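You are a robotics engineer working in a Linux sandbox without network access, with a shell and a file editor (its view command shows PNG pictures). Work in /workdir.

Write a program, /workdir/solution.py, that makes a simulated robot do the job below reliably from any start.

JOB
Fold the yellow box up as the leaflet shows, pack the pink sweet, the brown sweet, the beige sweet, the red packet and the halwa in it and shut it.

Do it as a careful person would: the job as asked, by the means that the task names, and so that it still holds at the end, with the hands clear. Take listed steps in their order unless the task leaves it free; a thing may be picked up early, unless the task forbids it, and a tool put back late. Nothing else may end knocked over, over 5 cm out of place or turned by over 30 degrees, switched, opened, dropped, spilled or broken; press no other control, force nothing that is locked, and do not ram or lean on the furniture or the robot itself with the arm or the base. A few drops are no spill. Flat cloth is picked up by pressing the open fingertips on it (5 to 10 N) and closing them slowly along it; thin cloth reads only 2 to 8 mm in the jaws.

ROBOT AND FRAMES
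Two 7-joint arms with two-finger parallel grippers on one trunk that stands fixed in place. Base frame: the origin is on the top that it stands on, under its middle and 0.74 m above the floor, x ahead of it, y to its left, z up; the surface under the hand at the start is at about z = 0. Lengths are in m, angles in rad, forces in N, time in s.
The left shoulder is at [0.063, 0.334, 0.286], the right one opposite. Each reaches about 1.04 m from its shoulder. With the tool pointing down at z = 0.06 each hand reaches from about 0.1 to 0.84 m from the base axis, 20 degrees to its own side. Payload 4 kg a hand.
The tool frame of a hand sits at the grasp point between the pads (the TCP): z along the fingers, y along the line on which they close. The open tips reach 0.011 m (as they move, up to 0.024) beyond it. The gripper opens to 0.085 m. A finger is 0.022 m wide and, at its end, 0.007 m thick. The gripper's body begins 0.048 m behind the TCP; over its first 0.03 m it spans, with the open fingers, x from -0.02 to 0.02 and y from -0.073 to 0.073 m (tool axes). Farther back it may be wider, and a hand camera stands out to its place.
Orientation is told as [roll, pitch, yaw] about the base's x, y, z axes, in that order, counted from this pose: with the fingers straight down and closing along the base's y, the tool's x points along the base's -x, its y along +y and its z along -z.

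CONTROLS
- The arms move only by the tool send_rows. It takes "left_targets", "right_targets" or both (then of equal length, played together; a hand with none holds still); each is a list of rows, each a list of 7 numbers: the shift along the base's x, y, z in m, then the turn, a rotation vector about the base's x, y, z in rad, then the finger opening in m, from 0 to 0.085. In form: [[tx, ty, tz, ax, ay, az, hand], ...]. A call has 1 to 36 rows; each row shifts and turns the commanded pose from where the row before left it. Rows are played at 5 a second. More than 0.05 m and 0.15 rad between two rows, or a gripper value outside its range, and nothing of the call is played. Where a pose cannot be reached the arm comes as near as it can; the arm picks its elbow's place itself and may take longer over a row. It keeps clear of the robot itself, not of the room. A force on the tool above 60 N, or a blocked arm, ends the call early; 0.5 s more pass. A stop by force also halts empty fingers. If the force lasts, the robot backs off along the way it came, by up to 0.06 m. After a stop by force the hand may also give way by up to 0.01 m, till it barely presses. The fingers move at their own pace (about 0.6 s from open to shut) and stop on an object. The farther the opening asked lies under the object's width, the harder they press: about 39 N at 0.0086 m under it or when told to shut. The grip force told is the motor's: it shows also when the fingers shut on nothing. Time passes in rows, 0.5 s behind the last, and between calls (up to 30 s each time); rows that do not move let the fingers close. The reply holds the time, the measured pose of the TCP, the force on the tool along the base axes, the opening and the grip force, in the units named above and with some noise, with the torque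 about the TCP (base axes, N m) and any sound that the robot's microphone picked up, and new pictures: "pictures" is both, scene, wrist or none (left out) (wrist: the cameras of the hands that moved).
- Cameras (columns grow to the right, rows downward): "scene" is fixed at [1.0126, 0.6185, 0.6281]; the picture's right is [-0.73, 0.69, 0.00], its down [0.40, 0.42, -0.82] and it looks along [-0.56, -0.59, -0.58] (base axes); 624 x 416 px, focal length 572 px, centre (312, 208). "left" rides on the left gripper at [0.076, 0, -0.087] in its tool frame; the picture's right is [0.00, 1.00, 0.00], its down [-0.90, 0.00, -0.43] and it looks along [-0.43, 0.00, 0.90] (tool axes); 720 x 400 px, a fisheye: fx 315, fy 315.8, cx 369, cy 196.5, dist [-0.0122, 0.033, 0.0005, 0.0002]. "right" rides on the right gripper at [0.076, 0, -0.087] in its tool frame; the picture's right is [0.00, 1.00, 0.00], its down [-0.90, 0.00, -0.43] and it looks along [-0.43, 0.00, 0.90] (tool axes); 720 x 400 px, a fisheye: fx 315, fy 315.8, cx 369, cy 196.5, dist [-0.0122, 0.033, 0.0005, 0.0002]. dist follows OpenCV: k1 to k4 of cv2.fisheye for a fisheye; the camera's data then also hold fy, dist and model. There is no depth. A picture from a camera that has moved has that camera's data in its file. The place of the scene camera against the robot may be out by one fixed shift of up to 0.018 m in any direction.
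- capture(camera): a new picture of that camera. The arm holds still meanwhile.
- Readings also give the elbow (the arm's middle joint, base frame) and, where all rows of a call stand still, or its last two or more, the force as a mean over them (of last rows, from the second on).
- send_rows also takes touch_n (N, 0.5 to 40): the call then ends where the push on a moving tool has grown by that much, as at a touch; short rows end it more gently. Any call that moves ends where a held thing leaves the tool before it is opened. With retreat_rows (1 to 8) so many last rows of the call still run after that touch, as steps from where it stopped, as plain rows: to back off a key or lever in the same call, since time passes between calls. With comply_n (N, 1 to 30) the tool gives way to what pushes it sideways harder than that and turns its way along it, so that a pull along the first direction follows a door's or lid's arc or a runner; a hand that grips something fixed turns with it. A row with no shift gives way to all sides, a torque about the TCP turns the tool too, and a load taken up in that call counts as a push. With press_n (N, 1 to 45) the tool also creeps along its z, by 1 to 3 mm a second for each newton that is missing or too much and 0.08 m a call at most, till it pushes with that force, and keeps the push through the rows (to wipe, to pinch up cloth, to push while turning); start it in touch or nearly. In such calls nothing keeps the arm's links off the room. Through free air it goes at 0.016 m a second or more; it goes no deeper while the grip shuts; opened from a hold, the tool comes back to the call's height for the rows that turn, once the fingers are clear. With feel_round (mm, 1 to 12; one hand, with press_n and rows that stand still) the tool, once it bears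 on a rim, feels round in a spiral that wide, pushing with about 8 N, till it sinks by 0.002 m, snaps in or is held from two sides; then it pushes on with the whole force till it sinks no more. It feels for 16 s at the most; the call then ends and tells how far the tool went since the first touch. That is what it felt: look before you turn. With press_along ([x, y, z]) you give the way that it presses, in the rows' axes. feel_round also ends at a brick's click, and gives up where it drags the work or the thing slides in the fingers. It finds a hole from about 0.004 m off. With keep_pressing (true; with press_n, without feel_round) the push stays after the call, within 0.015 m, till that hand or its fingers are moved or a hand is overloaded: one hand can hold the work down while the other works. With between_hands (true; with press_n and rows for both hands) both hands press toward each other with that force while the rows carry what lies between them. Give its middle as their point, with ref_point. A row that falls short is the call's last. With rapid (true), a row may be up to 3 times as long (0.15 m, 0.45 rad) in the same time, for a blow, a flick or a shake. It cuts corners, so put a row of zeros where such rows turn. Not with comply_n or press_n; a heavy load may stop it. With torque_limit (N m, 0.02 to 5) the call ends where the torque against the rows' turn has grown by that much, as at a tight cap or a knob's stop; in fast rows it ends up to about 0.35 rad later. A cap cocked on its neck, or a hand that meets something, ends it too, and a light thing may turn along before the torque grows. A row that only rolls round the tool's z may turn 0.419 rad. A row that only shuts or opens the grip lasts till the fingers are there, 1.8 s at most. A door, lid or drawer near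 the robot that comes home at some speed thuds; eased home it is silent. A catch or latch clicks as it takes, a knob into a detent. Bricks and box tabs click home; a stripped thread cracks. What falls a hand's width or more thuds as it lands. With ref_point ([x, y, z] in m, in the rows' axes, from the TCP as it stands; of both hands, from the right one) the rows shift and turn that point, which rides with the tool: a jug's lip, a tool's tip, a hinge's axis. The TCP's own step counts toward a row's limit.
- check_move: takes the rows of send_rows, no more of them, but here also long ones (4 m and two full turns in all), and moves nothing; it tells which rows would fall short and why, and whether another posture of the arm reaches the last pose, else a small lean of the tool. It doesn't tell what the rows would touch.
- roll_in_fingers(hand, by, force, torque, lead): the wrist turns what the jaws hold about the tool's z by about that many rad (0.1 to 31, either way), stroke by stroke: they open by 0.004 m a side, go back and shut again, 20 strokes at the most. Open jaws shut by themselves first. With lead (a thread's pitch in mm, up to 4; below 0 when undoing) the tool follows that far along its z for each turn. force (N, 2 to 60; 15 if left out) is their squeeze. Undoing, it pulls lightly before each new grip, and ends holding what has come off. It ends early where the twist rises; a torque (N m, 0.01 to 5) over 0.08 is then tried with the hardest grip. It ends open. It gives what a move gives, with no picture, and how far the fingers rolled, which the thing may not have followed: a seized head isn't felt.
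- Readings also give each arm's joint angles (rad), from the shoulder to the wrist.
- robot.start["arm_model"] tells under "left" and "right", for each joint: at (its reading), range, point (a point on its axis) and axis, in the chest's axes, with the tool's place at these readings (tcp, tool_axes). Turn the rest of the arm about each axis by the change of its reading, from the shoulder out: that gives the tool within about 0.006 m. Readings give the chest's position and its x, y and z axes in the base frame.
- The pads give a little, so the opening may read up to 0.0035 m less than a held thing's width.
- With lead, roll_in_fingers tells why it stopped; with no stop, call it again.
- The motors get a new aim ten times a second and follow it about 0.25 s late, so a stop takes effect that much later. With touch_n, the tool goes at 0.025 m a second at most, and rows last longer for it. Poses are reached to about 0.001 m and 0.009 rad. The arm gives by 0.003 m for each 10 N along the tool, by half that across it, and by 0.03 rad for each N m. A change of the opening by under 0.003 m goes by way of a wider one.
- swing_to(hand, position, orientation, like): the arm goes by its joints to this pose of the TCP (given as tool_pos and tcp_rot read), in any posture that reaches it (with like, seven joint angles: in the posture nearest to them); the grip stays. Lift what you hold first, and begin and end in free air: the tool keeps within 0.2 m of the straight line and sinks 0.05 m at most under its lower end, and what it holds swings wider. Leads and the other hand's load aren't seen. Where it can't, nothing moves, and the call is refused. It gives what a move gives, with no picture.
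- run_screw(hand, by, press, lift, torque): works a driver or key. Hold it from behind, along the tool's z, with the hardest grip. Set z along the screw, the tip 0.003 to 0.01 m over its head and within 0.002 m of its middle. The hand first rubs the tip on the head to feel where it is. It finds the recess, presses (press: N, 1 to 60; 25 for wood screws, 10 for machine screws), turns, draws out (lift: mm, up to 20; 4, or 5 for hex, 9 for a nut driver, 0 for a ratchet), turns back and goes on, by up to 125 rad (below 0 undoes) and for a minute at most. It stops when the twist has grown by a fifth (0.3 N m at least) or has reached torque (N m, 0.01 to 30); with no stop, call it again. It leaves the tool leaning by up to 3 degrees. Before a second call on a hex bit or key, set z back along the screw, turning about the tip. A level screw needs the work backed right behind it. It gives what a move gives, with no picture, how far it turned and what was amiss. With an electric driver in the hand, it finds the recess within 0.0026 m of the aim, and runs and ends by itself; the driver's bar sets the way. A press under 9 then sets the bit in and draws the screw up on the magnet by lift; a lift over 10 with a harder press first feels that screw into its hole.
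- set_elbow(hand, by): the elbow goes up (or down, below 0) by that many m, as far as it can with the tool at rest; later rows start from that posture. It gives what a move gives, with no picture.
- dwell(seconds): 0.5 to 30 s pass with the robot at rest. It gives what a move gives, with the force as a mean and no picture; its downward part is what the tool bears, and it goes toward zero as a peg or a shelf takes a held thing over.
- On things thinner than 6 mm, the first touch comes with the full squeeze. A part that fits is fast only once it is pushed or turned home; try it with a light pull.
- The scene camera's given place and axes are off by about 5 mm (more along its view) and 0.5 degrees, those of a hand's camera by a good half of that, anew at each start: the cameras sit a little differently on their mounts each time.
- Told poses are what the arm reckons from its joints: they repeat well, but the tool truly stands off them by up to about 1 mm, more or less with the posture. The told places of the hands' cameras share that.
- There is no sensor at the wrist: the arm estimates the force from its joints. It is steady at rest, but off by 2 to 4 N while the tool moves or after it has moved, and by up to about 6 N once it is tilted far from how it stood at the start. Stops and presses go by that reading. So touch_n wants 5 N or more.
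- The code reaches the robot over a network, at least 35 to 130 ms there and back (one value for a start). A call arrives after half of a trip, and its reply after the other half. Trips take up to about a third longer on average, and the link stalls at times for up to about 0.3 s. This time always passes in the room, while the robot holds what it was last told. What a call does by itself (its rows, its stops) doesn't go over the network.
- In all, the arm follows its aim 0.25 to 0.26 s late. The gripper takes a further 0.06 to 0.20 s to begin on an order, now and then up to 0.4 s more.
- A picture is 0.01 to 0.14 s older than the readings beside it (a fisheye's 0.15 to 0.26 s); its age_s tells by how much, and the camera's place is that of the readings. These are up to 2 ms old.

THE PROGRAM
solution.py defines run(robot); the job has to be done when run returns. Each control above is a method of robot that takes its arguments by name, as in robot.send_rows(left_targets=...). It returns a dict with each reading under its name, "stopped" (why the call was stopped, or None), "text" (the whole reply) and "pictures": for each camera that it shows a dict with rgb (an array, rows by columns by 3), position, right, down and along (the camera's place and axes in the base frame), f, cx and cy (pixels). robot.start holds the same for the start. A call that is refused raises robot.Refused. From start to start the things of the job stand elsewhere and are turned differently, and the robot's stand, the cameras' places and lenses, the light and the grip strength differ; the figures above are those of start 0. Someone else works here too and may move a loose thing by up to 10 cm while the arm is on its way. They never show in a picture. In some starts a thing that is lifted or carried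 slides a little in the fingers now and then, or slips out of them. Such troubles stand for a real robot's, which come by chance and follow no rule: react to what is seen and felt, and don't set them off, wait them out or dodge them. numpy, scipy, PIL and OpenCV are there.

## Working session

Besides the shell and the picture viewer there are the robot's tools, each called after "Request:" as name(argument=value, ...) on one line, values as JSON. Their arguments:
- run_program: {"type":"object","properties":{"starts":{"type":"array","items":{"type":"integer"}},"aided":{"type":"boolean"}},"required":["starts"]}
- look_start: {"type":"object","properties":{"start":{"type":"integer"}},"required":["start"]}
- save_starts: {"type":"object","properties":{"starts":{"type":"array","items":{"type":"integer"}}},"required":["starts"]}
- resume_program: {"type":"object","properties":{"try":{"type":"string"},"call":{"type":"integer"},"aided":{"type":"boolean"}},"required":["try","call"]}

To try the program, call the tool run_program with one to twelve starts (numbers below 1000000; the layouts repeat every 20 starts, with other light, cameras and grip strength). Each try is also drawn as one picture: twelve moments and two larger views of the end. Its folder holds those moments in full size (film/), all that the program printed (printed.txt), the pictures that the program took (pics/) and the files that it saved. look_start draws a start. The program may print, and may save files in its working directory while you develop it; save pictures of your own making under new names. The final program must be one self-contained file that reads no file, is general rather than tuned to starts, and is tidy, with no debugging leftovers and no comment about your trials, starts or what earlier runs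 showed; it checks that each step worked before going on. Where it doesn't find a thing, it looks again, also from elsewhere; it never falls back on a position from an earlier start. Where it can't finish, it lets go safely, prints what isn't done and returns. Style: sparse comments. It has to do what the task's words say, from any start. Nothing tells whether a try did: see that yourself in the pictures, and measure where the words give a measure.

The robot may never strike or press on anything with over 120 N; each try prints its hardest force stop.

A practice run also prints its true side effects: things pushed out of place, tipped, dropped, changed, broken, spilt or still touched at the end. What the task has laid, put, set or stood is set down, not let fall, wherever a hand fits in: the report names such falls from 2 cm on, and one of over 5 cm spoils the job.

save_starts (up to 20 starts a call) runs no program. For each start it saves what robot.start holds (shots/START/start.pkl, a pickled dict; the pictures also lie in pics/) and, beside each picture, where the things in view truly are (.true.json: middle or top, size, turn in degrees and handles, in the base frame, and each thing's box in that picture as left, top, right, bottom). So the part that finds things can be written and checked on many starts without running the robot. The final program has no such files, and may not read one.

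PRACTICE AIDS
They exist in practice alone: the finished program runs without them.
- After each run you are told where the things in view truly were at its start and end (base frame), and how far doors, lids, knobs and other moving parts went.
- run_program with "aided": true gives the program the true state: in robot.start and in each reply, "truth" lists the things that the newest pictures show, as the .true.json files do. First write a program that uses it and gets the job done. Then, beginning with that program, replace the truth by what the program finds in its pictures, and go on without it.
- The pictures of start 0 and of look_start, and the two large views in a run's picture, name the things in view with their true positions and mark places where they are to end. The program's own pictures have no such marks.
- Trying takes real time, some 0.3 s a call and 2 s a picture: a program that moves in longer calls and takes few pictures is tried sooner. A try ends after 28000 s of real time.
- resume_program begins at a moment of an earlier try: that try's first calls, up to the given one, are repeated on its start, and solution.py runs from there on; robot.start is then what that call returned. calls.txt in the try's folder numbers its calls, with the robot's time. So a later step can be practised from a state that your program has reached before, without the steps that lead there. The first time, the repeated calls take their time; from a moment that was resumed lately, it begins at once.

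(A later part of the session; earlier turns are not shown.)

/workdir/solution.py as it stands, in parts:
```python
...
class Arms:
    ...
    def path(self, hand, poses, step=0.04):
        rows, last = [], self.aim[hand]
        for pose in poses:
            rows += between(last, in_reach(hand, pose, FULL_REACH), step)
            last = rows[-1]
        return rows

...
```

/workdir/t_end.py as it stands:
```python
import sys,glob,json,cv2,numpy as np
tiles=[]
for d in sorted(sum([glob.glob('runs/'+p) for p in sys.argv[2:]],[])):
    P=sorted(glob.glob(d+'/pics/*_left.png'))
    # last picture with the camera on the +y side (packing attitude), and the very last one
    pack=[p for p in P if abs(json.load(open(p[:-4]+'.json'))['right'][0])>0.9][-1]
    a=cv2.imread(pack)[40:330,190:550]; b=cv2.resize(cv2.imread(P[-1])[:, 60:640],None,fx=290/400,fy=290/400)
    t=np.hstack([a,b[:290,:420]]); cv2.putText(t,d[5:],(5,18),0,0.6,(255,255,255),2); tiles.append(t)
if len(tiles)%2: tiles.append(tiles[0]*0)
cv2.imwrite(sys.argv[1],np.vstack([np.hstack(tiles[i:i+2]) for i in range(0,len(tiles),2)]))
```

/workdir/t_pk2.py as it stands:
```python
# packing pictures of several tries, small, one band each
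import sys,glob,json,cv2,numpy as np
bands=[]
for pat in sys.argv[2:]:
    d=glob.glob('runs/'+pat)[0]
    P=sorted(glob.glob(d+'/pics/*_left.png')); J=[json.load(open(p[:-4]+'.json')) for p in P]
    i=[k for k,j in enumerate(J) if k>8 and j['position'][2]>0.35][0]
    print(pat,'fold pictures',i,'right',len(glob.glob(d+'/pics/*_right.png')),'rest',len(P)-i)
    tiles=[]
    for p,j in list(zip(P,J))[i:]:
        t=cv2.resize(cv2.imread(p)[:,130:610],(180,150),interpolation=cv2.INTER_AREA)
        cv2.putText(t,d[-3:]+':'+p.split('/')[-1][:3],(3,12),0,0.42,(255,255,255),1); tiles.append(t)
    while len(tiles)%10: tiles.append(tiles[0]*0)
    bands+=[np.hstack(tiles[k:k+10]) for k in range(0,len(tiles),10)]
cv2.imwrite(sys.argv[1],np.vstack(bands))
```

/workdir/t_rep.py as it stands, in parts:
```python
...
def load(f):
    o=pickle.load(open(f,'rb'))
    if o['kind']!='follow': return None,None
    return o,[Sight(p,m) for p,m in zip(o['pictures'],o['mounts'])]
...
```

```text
truly, at the start (base frame, m): yellow box middle [0.582, -0.095, 0.002], turned -164.0 degrees; sweet middle [0.449, 0.192, 0.014], turned 82.0 degrees; yellow box inside top [0.583, -0.097, 0.003], turned -164.0 degrees; sweet middle [0.462, 0.286, 0.014], turned 82.0 degrees; sweet middle [0.476, 0.38, 0.013], turned 82.0 degrees; red packet middle [0.55, 0.321, 0.014], turned 82.0 degrees; halwa middle [0.536, 0.222, 0.015], turned -8.0 degrees; sweet box leaflet middle [0.275, -0.198, 0.133], turned 88.0 degrees; sweet tray middle [0.503, 0.277, 0.005], turned -8.0 degrees; yellow box right front ear middle [0.436, -0.026, 0.002], turned to -0.0 degrees (shut 90.0, open 0.0); yellow box right side middle [0.466, -0.129, 0.002], turned to 0.0 degrees (shut 90.0, open 0.0); yellow box front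 wall middle [0.552, 0.007, 0.002], turned to -0.0 degrees (shut 90.0, open 0.0); yellow box wall top middle [0.545, 0.033, 0.002], turned to -0.0 degrees (shut 90.0, open 0.0); yellow box inner wall middle [0.537, 0.059, 0.002], turned to 0.0 degrees (shut 90.0, open 0.0); yellow box right back ear middle [0.496, -0.23, 0.002], turned to 0.0 degrees (shut 90.0, open 0.0); yellow box back wall middle [0.612, -0.196, 0.002], turned to -0.0 degrees (shut 90.0, open 0.0)
truly, at the end (base frame, m): yellow box inside top [0.577, -0.046, 0.003], turned 180.0 degrees; yellow box wall top middle [0.577, 0.035, 0.05], turned to 85.1 degrees (shut 90.0, open 0.0); yellow box front wall middle [0.577, 0.038, 0.026], turned to 89.4 degrees (shut 90.0, open 0.0); yellow box inner wall middle [0.577, 0.031, 0.027], turned to 94.0 degrees (shut 90.0, open 0.0); yellow box lid flap middle [0.577, 0.027, 0.026], turned to 88.1 degrees (shut 90.0, open 0.0); yellow box lid middle [0.577, -0.049, 0.048], turned to 92.0 degrees (shut 90.0, open 0.0); yellow box back wall middle [0.577, -0.126, 0.026], turned to 89.3 degrees (shut 90.0, open 0.0); yellow box left back ear middle [0.646, -0.122, 0.026], turned to 89.5 degrees (shut 90.0, open 0.0); yellow box right side middle [0.48, -0.044, 0.026], turned to 89.3 degrees (shut 90.0, open 0.0); yellow box left lid wing middle [0.666, -0.047, 0.029], turned to 97.8 degrees (shut 90.0, open 0.0); yellow box left side middle [0.673, -0.044, 0.026], turned to 89.3 degrees (shut 90.0, open 0.0); sweet tray middle [0.503, 0.277, 0.005], turned -8.0 degrees; sweet box leaflet middle [0.275, -0.198, 0.133], turned 88.0 degrees
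truly, parts that move: yellow box right front ear turns from 90 (shut) to 0 (open) degrees: -0 at the start, -62.9 to 145 on the way, 89.6 at the end; yellow box right side turns from 90 (shut) to 0 (open) degrees: 0 at the start, 0 to 156 on the way, 89.3 at the end; yellow box front wall turns from 90 (shut) to 0 (open) degrees: -0 at the start, -0.3 to 91 on the way, 89.4 at the end; yellow box wall top turns from 90 (shut) to 0 (open) degrees: -0 at the start, -0 to 91.1 on the way, 85.1 at the end; yellow box inner wall turns from 90 (shut) to 0 (open) degrees: 0 at the start, -0.4 to 144.4 on the way, 94 at the end; yellow box right back ear turns from 90 (shut) to 0 (open) degrees: 0 at the start, -62.9 to 143.5 on the way, 89.5 at the end; yellow box back wall turns from 90 (shut) to 0 (open) degrees: -0 at the start, -0.2 to 90.5 on the way, 89.3 at the end; yellow box right lid wing turns from 90 (shut) to 0 (open) degrees: 0 at the start, 0 to 165 on the way, 97.1 at the end
The box is folded, packed and shut.

start 176: the program ran to its end; ended at 655 s after 276 calls; force stops 0; side effects: none; picture: runs/062_start176/film.png
truly, at the start (base frame, m): yellow box middle [0.567, -0.145, 0.002], turned -153.0 degrees; sweet middle [0.357, 0.188, 0.014], turned 91.0 degrees; yellow box inside top [0.568, -0.147, 0.003], turned -153.0 degrees; sweet middle [0.355, 0.283, 0.014], turned 91.0 degrees; sweet middle [0.352, 0.378, 0.013], turned 91.0 degrees; red packet middle [0.436, 0.331, 0.014], turned 91.0 degrees; halwa middle [0.438, 0.231, 0.015], turned 1.0 degrees; sweet box leaflet middle [0.274, -0.142, 0.133], turned 99.0 degrees; yellow box right front ear middle [0.411, -0.103, 0.002], turned to -0.0 degrees (shut 90.0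, open 0.0); yellow box right side middle [0.459, -0.199, 0.002], turned to 0.0 degrees (shut 90.0, open 0.0); yellow box wall top middle [0.508, -0.026, 0.002], turned to -0.0 degrees (shut 90.0, open 0.0); yellow box inner wall middle [0.496, -0.002, 0.002], turned to -0.0 degrees (shut 90.0, open 0.0); yellow box front wall middle [0.52, -0.051, 0.002], turned to -0.0 degrees (shut 90.0, open 0.0); yellow box right back ear middle [0.507, -0.293, 0.002], turned to 0.0 degrees (shut 90.0, open 0.0); yellow box left front ear middle [0.627, 0.005, 0.002], turned to -0.0 degrees (shut 90.0, open 0.0); yellow box back wall middle [0.615, -0.24, 0.002], turned to -0.0 degrees (shut 90.0, open 0.0)
truly, at the end (base frame, m): yellow box inside top [0.577, -0.053, 0.003], turned -180.0 degrees; yellow box wall top middle [0.577, 0.027, 0.05], turned to 84.1 degrees (shut 90.0, open 0.0); yellow box front wall middle [0.577, 0.03, 0.026], turned to 89.4 degrees (shut 90.0, open 0.0); yellow box inner wall middle [0.577, 0.023, 0.027], turned to 95.2 degrees (shut 90.0, open 0.0); yellow box lid flap middle [0.577, 0.019, 0.028], turned to 87.7 degrees (shut 90.0, open 0.0); yellow box lid middle [0.577, -0.057, 0.048], turned to 92.0 degrees (shut 90.0, open 0.0); yellow box back wall middle [0.578, -0.134, 0.026], turned to 88.8 degrees (shut 90.0, open 0.0); yellow box left back ear middle [0.648, -0.13, 0.026], turned to 89.5 degrees (shut 90.0, open 0.0); yellow box right side middle [0.481, -0.052, 0.026], turned to 89.3 degrees (shut 90.0, open 0.0); yellow box left lid wing middle [0.667, -0.054, 0.03], turned to 96.7 degrees (shut 90.0, open 0.0); yellow box left side middle [0.674, -0.051, 0.026], turned to 89.3 degrees (shut 90.0, open 0.0); sweet box leaflet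 middle [0.274, -0.142, 0.133], turned 99.0 degrees; sweet tray middle [0.397, 0.281, 0.005], turned 1.0 degrees
truly, parts that move: yellow box right front ear turns from 90 (shut) to 0 (open) degrees: -0 at the start, -64.6 to 143.5 on the way, 89.6 at the end; yellow box right side turns from 90 (shut) to 0 (open) degrees: 0 at the start, 0 to 156.5 on the way, 89.3 at the end; yellow box wall top turns from 90 (shut) to 0 (open) degrees: -0 at the start, -0 to 90.9 on the way, 84.1 at the end; yellow box inner wall turns from 90 (shut) to 0 (open) degrees: -0 at the start, -0.4 to 142.6 on the way, 95.2 at the end; yellow box front wall turns from 90 (shut) to 0 (open) degrees: -0 at the start, -0.3 to 91.1 on the way, 89.4 at the end; yellow box right back ear turns from 90 (shut) to 0 (open) degrees: 0 at the start, -64.5 to 142.5 on the way, 89.5 at the end; yellow box left front ear turns from 90 (shut) to 0 (open) degrees: -0 at the start, -68 to 144.6 on the way, 89.6 at the end; yellow box back wall turns from 90 (shut) to 0 (open) degrees: -0 at the start, -0.1 to 90.5 on the way, 88.8 at the end
The box is folded, packed and shut.

start 177: the program ran to its end; ended at 636 s after 273 calls; force stops 0; side effects: none; picture: runs/062_start177/film.png
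truly, at the start (base frame, m): yellow box middle [0.597, -0.001, 0.002], turned 173.0 degrees; sweet middle [0.47, 0.512, 0.014], turned -27.0 degrees; yellow box inside top [0.597, -0.003, 0.003], turned 173.0 degrees; sweet middle [0.555, 0.469, 0.014], turned -27.0 degrees; sweet middle [0.64, 0.426, 0.013], turned -27.0 degrees; red packet middle [0.56, 0.375, 0.014], turned -27.0 degrees; halwa middle [0.471, 0.419, 0.015], turned -117.0 degrees; sweet box leaflet middle [0.263, 0.019, 0.133], turned 86.0 degrees; sweet tray middle [0.533, 0.433, 0.005], turned -117.0 degrees; yellow box right side middle [0.478, 0.014, 0.002], turned to 0.0 degrees (shut 90.0, open 0.0); yellow box right front ear middle [0.491, 0.12, 0.002], turned to -0.0 degrees (shut 90.0, open 0.0); yellow box right back ear middle [0.465, -0.091, 0.002], turned to 0.0 degrees (shut 90.0, open 0.0); yellow box front wall middle [0.61, 0.104, 0.002], turned to -0.0 degrees (shut 90.0, open 0.0); yellow box wall top middle [0.614, 0.131, 0.002], turned to -0.0 degrees (shut 90.0, open 0.0); yellow box right lid wing middle [0.462, -0.195, 0.002], turned to 0.0 degrees (shut 90.0, open 0.0); yellow box back wall middle [0.584, -0.106, 0.002], turned to -0.0 degrees (shut 90.0, open 0.0)
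truly, at the end (base frame, m): yellow box inside top [0.578, -0.046, 0.003], turned 180.0 degrees; yellow box wall top middle [0.579, 0.034, 0.05], turned to 83.9 degrees (shut 90.0, open 0.0); yellow box front wall middle [0.579, 0.037, 0.026], turned to 89.5 degrees (shut 90.0, open 0.0); yellow box lid flap middle [0.579, 0.027, 0.028], turned to 88.9 degrees (shut 90.0, open 0.0); yellow box inner wall middle [0.579, 0.03, 0.027], turned to 95.7 degrees (shut 90.0, open 0.0); yellow box lid middle [0.578, -0.05, 0.049], turned to 90.7 degrees (shut 90.0, open 0.0); yellow box back wall middle [0.578, -0.126, 0.026], turned to 89.9 degrees (shut 90.0, open 0.0); yellow box left back ear middle [0.648, -0.123, 0.026], turned to 89.6 degrees (shut 90.0, open 0.0); yellow box right side middle [0.482, -0.044, 0.026], turned to 89.2 degrees (shut 90.0, open 0.0); yellow box left lid wing middle [0.668, -0.047, 0.03], turned to 97.4 degrees (shut 90.0, open 0.0); yellow box left side middle [0.675, -0.045, 0.026], turned to 89.2 degrees (shut 90.0, open 0.0); sweet box leaflet middle [0.263, 0.019, 0.133], turned 86.0 degrees; sweet tray middle [0.533, 0.433, 0.005], turned -117.0 degrees
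truly, parts that move: yellow box right side turns from 90 (shut) to 0 (open) degrees: 0 at the start, 0 to 155 on the way, 89.2 at the end; yellow box right front ear turns from 90 (shut) to 0 (open) degrees: -0 at the start, -59.4 to 147.5 on the way, 89.6 at the end; yellow box right back ear turns from 90 (shut) to 0 (open) degrees: 0 at the start, -59.4 to 143.3 on the way, 89.6 at the end; yellow box front wall turns from 90 (shut) to 0 (open) degrees: -0 at the start, -0.3 to 91.3 on the way, 89.5 at the end; yellow box wall top turns from 90 (shut) to 0 (open) degrees: -0 at the start, -0 to 91.4 on the way, 83.9 at the end; yellow box right lid wing turns from 90 (shut) to 0 (open) degrees: 0 at the start, 0 to 162.5 on the way, 95.6 at the end; yellow box back wall turns from 90 (shut) to 0 (open) degrees: -0 at the start, -0.1 to 90.5 on the way, 89.9 at the end; yellow box lid turns from 90 (shut) to 0 (open) degrees: 0 at the start, -0.2 to 90.7 on the way, 90.7 at the end
The box is folded, packed and shut.

start 178: the program ran to its end; ended at 684 s after 300 calls; force stops 0; side effects: none; picture: runs/062_start178/film.png
truly, at the start (base frame, m): yellow box middle [0.568, -0.037, 0.002], turned -157.0 degrees; sweet middle [0.434, 0.412, 0.014], turned -60.0 degrees; yellow box inside top [0.568, -0.038, 0.003], turned -157.0 degrees; sweet middle [0.482, 0.33, 0.014], turned -60.0 degrees; sweet middle [0.53, 0.248, 0.013], turned -60.0 degrees; red packet middle [0.435, 0.248, 0.014], turned -60.0 degrees; halwa middle [0.384, 0.334, 0.015], turned -150.0 degrees; yellow box right front ear middle [0.414, 0.014, 0.002], turned to -0.0 degrees (shut 90.0, open 0.0); sweet box leaflet middle [0.284, -0.15, 0.133], turned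 98.0 degrees; yellow box inner wall middle [0.504, 0.11, 0.002], turned to -0.0 degrees (shut 90.0, open 0.0); yellow box wall top middle [0.515, 0.085, 0.002], turned to -0.0 degrees (shut 90.0, open 0.0); yellow box right side middle [0.457, -0.084, 0.002], turned to 0.0 degrees (shut 90.0, open 0.0); yellow box front wall middle [0.526, 0.06, 0.002], turned to -0.0 degrees (shut 90.0, open 0.0); sweet tray middle [0.444, 0.311, 0.005], turned -150.0 degrees; yellow box right back ear middle [0.498, -0.181, 0.002], turned to 0.0 degrees (shut 90.0, open 0.0); yellow box left front ear middle [0.636, 0.109, 0.002], turned to -0.0 degrees (shut 90.0, open 0.0)
truly, at the end (base frame, m): yellow box inside top [0.574, -0.04, 0.003], turned 179.0 degrees; yellow box wall top middle [0.575, 0.04, 0.05], turned to 82.9 degrees (shut 90.0, open 0.0); yellow box front wall middle [0.575, 0.043, 0.026], turned to 89.4 degrees (shut 90.0, open 0.0); yellow box inner wall middle [0.575, 0.036, 0.027], turned to 96.3 degrees (shut 90.0, open 0.0); yellow box lid flap middle [0.575, 0.033, 0.026], turned to 88.4 degrees (shut 90.0, open 0.0); yellow box lid middle [0.574, -0.044, 0.048], turned to 91.6 degrees (shut 90.0, open 0.0); yellow box back wall middle [0.573, -0.12, 0.026], turned to 89.8 degrees (shut 90.0, open 0.0); yellow box left back ear middle [0.643, -0.118, 0.026], turned to 89.6 degrees (shut 90.0, open 0.0); yellow box right lid wing middle [0.485, -0.04, 0.029], turned to 98.4 degrees (shut 90.0, open 0.0); yellow box right side middle [0.477, -0.038, 0.026], turned to 89.3 degrees (shut 90.0, open 0.0); yellow box left lid wing middle [0.663, -0.042, 0.029], turned to 99.1 degrees (shut 90.0, open 0.0); yellow box left side middle [0.671, -0.04, 0.026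], turned to 89.3 degrees (shut 90.0, open 0.0); sweet box leaflet middle [0.284, -0.15, 0.133], turned 98.0 degrees; sweet tray middle [0.444, 0.311, 0.005], turned -150.0 degrees
truly, parts that move: yellow box right front ear turns from 90 (shut) to 0 (open) degrees: -0 at the start, -68 to 146 on the way, 89.6 at the end; yellow box inner wall turns from 90 (shut) to 0 (open) degrees: -0 at the start, -0.4 to 144.2 on the way, 96.3 at the end; yellow box wall top turns from 90 (shut) to 0 (open) degrees: -0 at the start, -0 to 91.2 on the way, 82.9 at the end; yellow box right side turns from 90 (shut) to 0 (open) degrees: 0 at the start, 0 to 157.6 on the way, 89.3 at the end; yellow box front wall turns from 90 (shut) to 0 (open) degrees: -0 at the start, -0.3 to 90.7 on the way, 89.4 at the end; yellow box right back ear turns from 90 (shut) to 0 (open) degrees: 0 at the start, -68 to 146 on the way, 89.6 at the end; yellow box left front ear turns from 90 (shut) to 0 (open) degrees: -0 at the start, -68.8 to 145.3 on the way, 89.6 at the end; yellow box right lid wing turns from 90 (shut) to 0 (open) degrees: 0 at the start, 0 to 167.5 on the way, 98.4 at the end
The box is folded, packed and shut.

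start 179: the program ran to its end; ended at 651 s after 280 calls; force stops 0; side effects: none; picture: runs/062_start179/film.png
truly, at the start (base frame, m): yellow box middle [0.608, -0.094, 0.002], turned 174.0 degrees; sweet middle [0.351, 0.197, 0.014], turned 72.0 degrees; yellow box inside top [0.608, -0.095, 0.003], turned 174.0 degrees; sweet middle [0.38, 0.287, 0.014], turned 72.0 degrees; sweet middle [0.41, 0.377, 0.013], turned 72.0 degrees; red packet middle [0.473, 0.306, 0.014], turned 72.0 degrees; halwa middle [0.442, 0.211, 0.015], turned -18.0 degrees; sweet box leaflet middle [0.263, -0.184, 0.133], turned 99.0 degrees; yellow box right side middle [0.488, -0.081, 0.002], turned to 0.0 degrees (shut 90.0, open 0.0); yellow box right front ear middle [0.5, 0.026, 0.002], turned to -0.0 degrees (shut 90.0, open 0.0); yellow box right back ear middle [0.477, -0.185, 0.002], turned to 0.0 degrees (shut 90.0, open 0.0); sweet tray middle [0.419, 0.271, 0.005], turned -18.0 degrees; yellow box front wall middle [0.62, 0.011, 0.002], turned to -0.0 degrees (shut 90.0, open 0.0); yellow box wall top middle [0.623, 0.039, 0.002], turned to -0.0 degrees (shut 90.0, open 0.0); yellow box inner wall middle [0.626, 0.065, 0.002], turned to 0.0 degrees (shut 90.0, open 0.0); yellow box right lid wing middle [0.476, -0.29, 0.002], turned to 0.0 degrees (shut 90.0, open 0.0)
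truly, at the end (base frame, m): yellow box inside top [0.577, -0.038, 0.003], turned -179.0 degrees; yellow box wall top middle [0.576, 0.042, 0.05], turned to 83.9 degrees (shut 90.0, open 0.0); yellow box front wall middle [0.576, 0.045, 0.026], turned to 89.4 degrees (shut 90.0, open 0.0); yellow box lid flap middle [0.576, 0.034, 0.028], turned to 87.5 degrees (shut 90.0, open 0.0); yellow box inner wall middle [0.576, 0.038, 0.027], turned to 95.7 degrees (shut 90.0, open 0.0); yellow box lid middle [0.577, -0.042, 0.049], turned to 91.9 degrees (shut 90.0, open 0.0); yellow box back wall middle [0.578, -0.119, 0.026], turned to 88.8 degrees (shut 90.0, open 0.0); yellow box left back ear middle [0.648, -0.114, 0.026], turned to 89.5 degrees (shut 90.0, open 0.0); yellow box right side middle [0.48, -0.038, 0.026], turned to 89.2 degrees (shut 90.0, open 0.0); yellow box left lid wing middle [0.667, -0.039, 0.03], turned to 97.7 degrees (shut 90.0, open 0.0); yellow box left side middle [0.674, -0.035, 0.026], turned to 89.2 degrees (shut 90.0, open 0.0); sweet tray middle [0.419, 0.271, 0.005], turned -18.0 degrees; sweet box leaflet middle [0.263, -0.184, 0.133], turned 99.0 degrees
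truly, parts that move: yellow box right side turns from 90 (shut) to 0 (open) degrees: 0 at the start, 0 to 156.3 on the way, 89.2 at the end; yellow box right front ear turns from 90 (shut) to 0 (open) degrees: -0 at the start, -63.9 to 145.1 on the way, 89.6 at the end; yellow box right back ear turns from 90 (shut) to 0 (open) degrees: 0 at the start, -63.9 to 143.3 on the way, 89.5 at the end; yellow box front wall turns from 90 (shut) to 0 (open) degrees: -0 at the start, -0.3 to 91.3 on the way, 89.4 at the end; yellow box wall top turns from 90 (shut) to 0 (open) degrees: -0 at the start, -0 to 90.9 on the way, 83.9 at the end; yellow box inner wall turns from 90 (shut) to 0 (open) degrees: 0 at the start, -0.4 to 146.1 on the way, 95.7 at the end; yellow box right lid wing turns from 90 (shut) to 0 (open) degrees: 0 at the start, 0 to 161.8 on the way, 94.9 at the end; yellow box back wall turns from 90 (shut) to 0 (open) degrees: -0 at the start, -0.2 to 90.5 on the way, 88.8 at the end
The box is folded, packed and shut.
```

```bash
cd /workdir; cmp solution.py runs/062_start179/solution.py && echo same; python3 t_end.py v/end.png '062_*'; python3 - <<'EOF'
import glob,json,os
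# number of calls between each pair of packing pictures; O overview, m middle look, c close look, b over the box
for d in sorted(glob.glob('runs/062_*')):
    P=sorted(glob.glob(d+'/pics/*_left.json')); J=[json.load(open(p)) for p in P]; N=[int(os.path.basename(p)[:3]) for p in P]
    i=[k for k,j in enumerate(J) if k>8 and j['position'][2]>0.35][0]
    s=''
    for k in range(i,len(J)):
        x,y,z=J[k]['position']
        c='O' if z>0.35 else ('b' if abs(x-0.577)<0.09 and y<0.11 else ('c' if z<0.175 else 'm'))
        s+=c+(str(N[k+1]-N[k]) if c=='c' else '')
    print(d[5:],s)
EOF
```

```text
same
062_start170 Omc5bbmc6bbmc6bbmc5bbmc5bbbbbb
062_start171 OOmc5bbmc6bbmc7bbmc6bbmc6bbbbbb
062_start172 Omc5bbmc6bbmOmc5bbOOmc5bbmc2Omc5bbbbbb
062_start173 Omc5bbmc6bbmc5bbmc5bbmc5bbbbbb
062_start174 Omc5bbOOmc6bbmc5bbmc5bbmc6bbbbbb
062_start175 Omc5bbmc7bbmc7bbmc6bbmc5bbbbbb
062_start176 Omc5bbmc6bbmc5bbmc5bbmc5bbbbbb
062_start177 OOmc6bbmc5bbmc5bbmc5bbmc5bbbbbb
062_start178 OOmc8OOmc7OOmc6bbmc6bbmc7bbmc5bbmc6bbbbbb
062_start179 Omc6bbmc6bbmc7bbmc8Omc5bbmc7bbbbbb
062_start188 OOmc5bbmc6bbmc7bbmc5bbmc5bbbbbb
```

View /workdir/v/end.png

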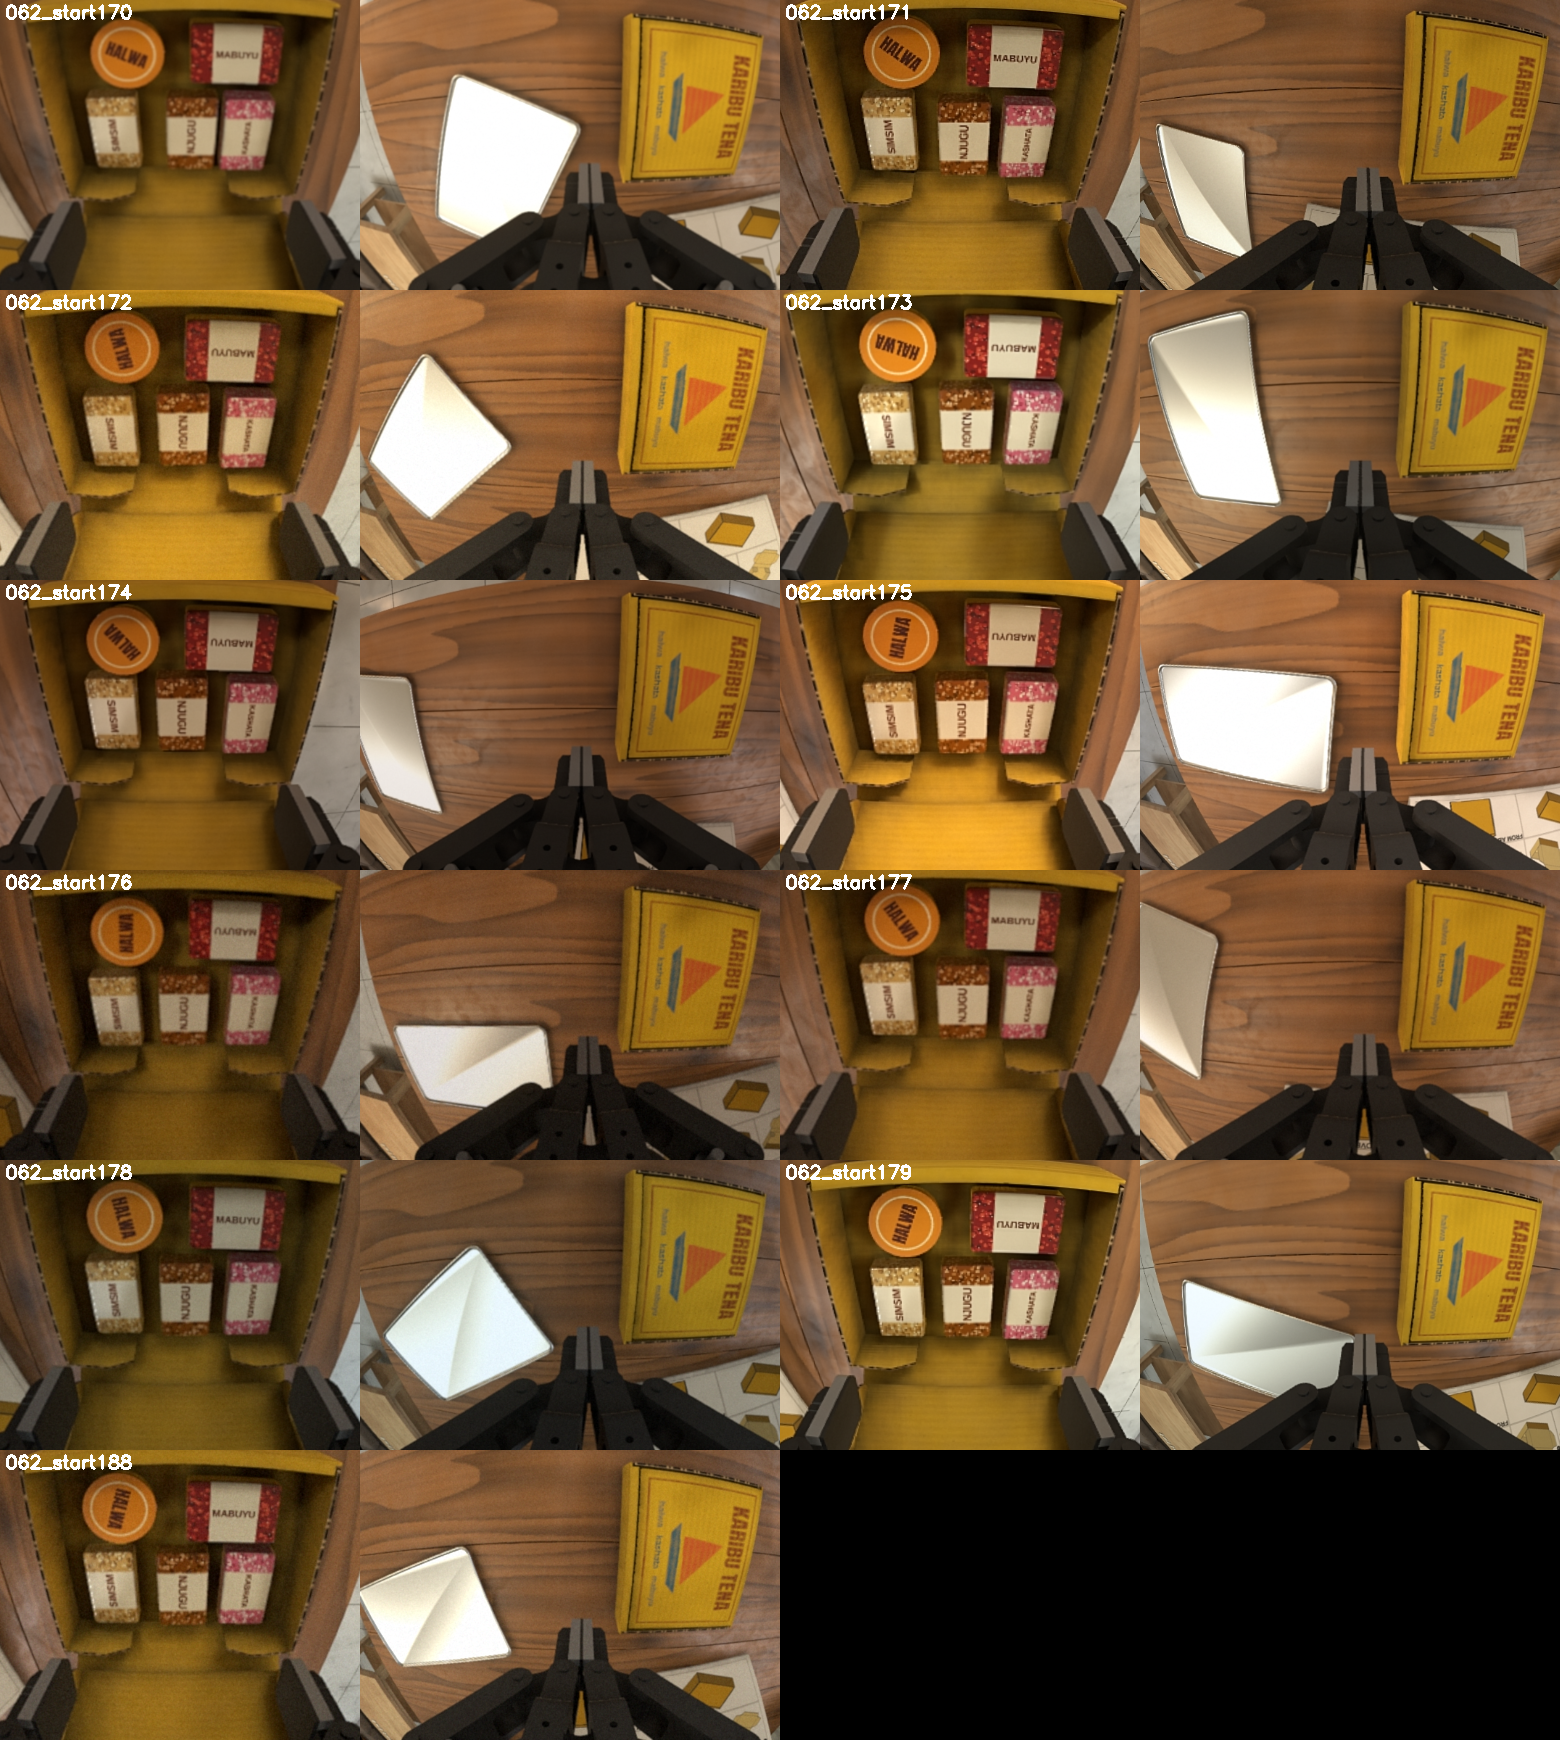

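```bash
cd /workdir && python3 t_pk2.py v/pk.png 062_start178 062_start179
```

```text
062_start178 fold pictures 15 right 12 rest 34
062_start179 fold pictures 14 right 11 rest 28
```

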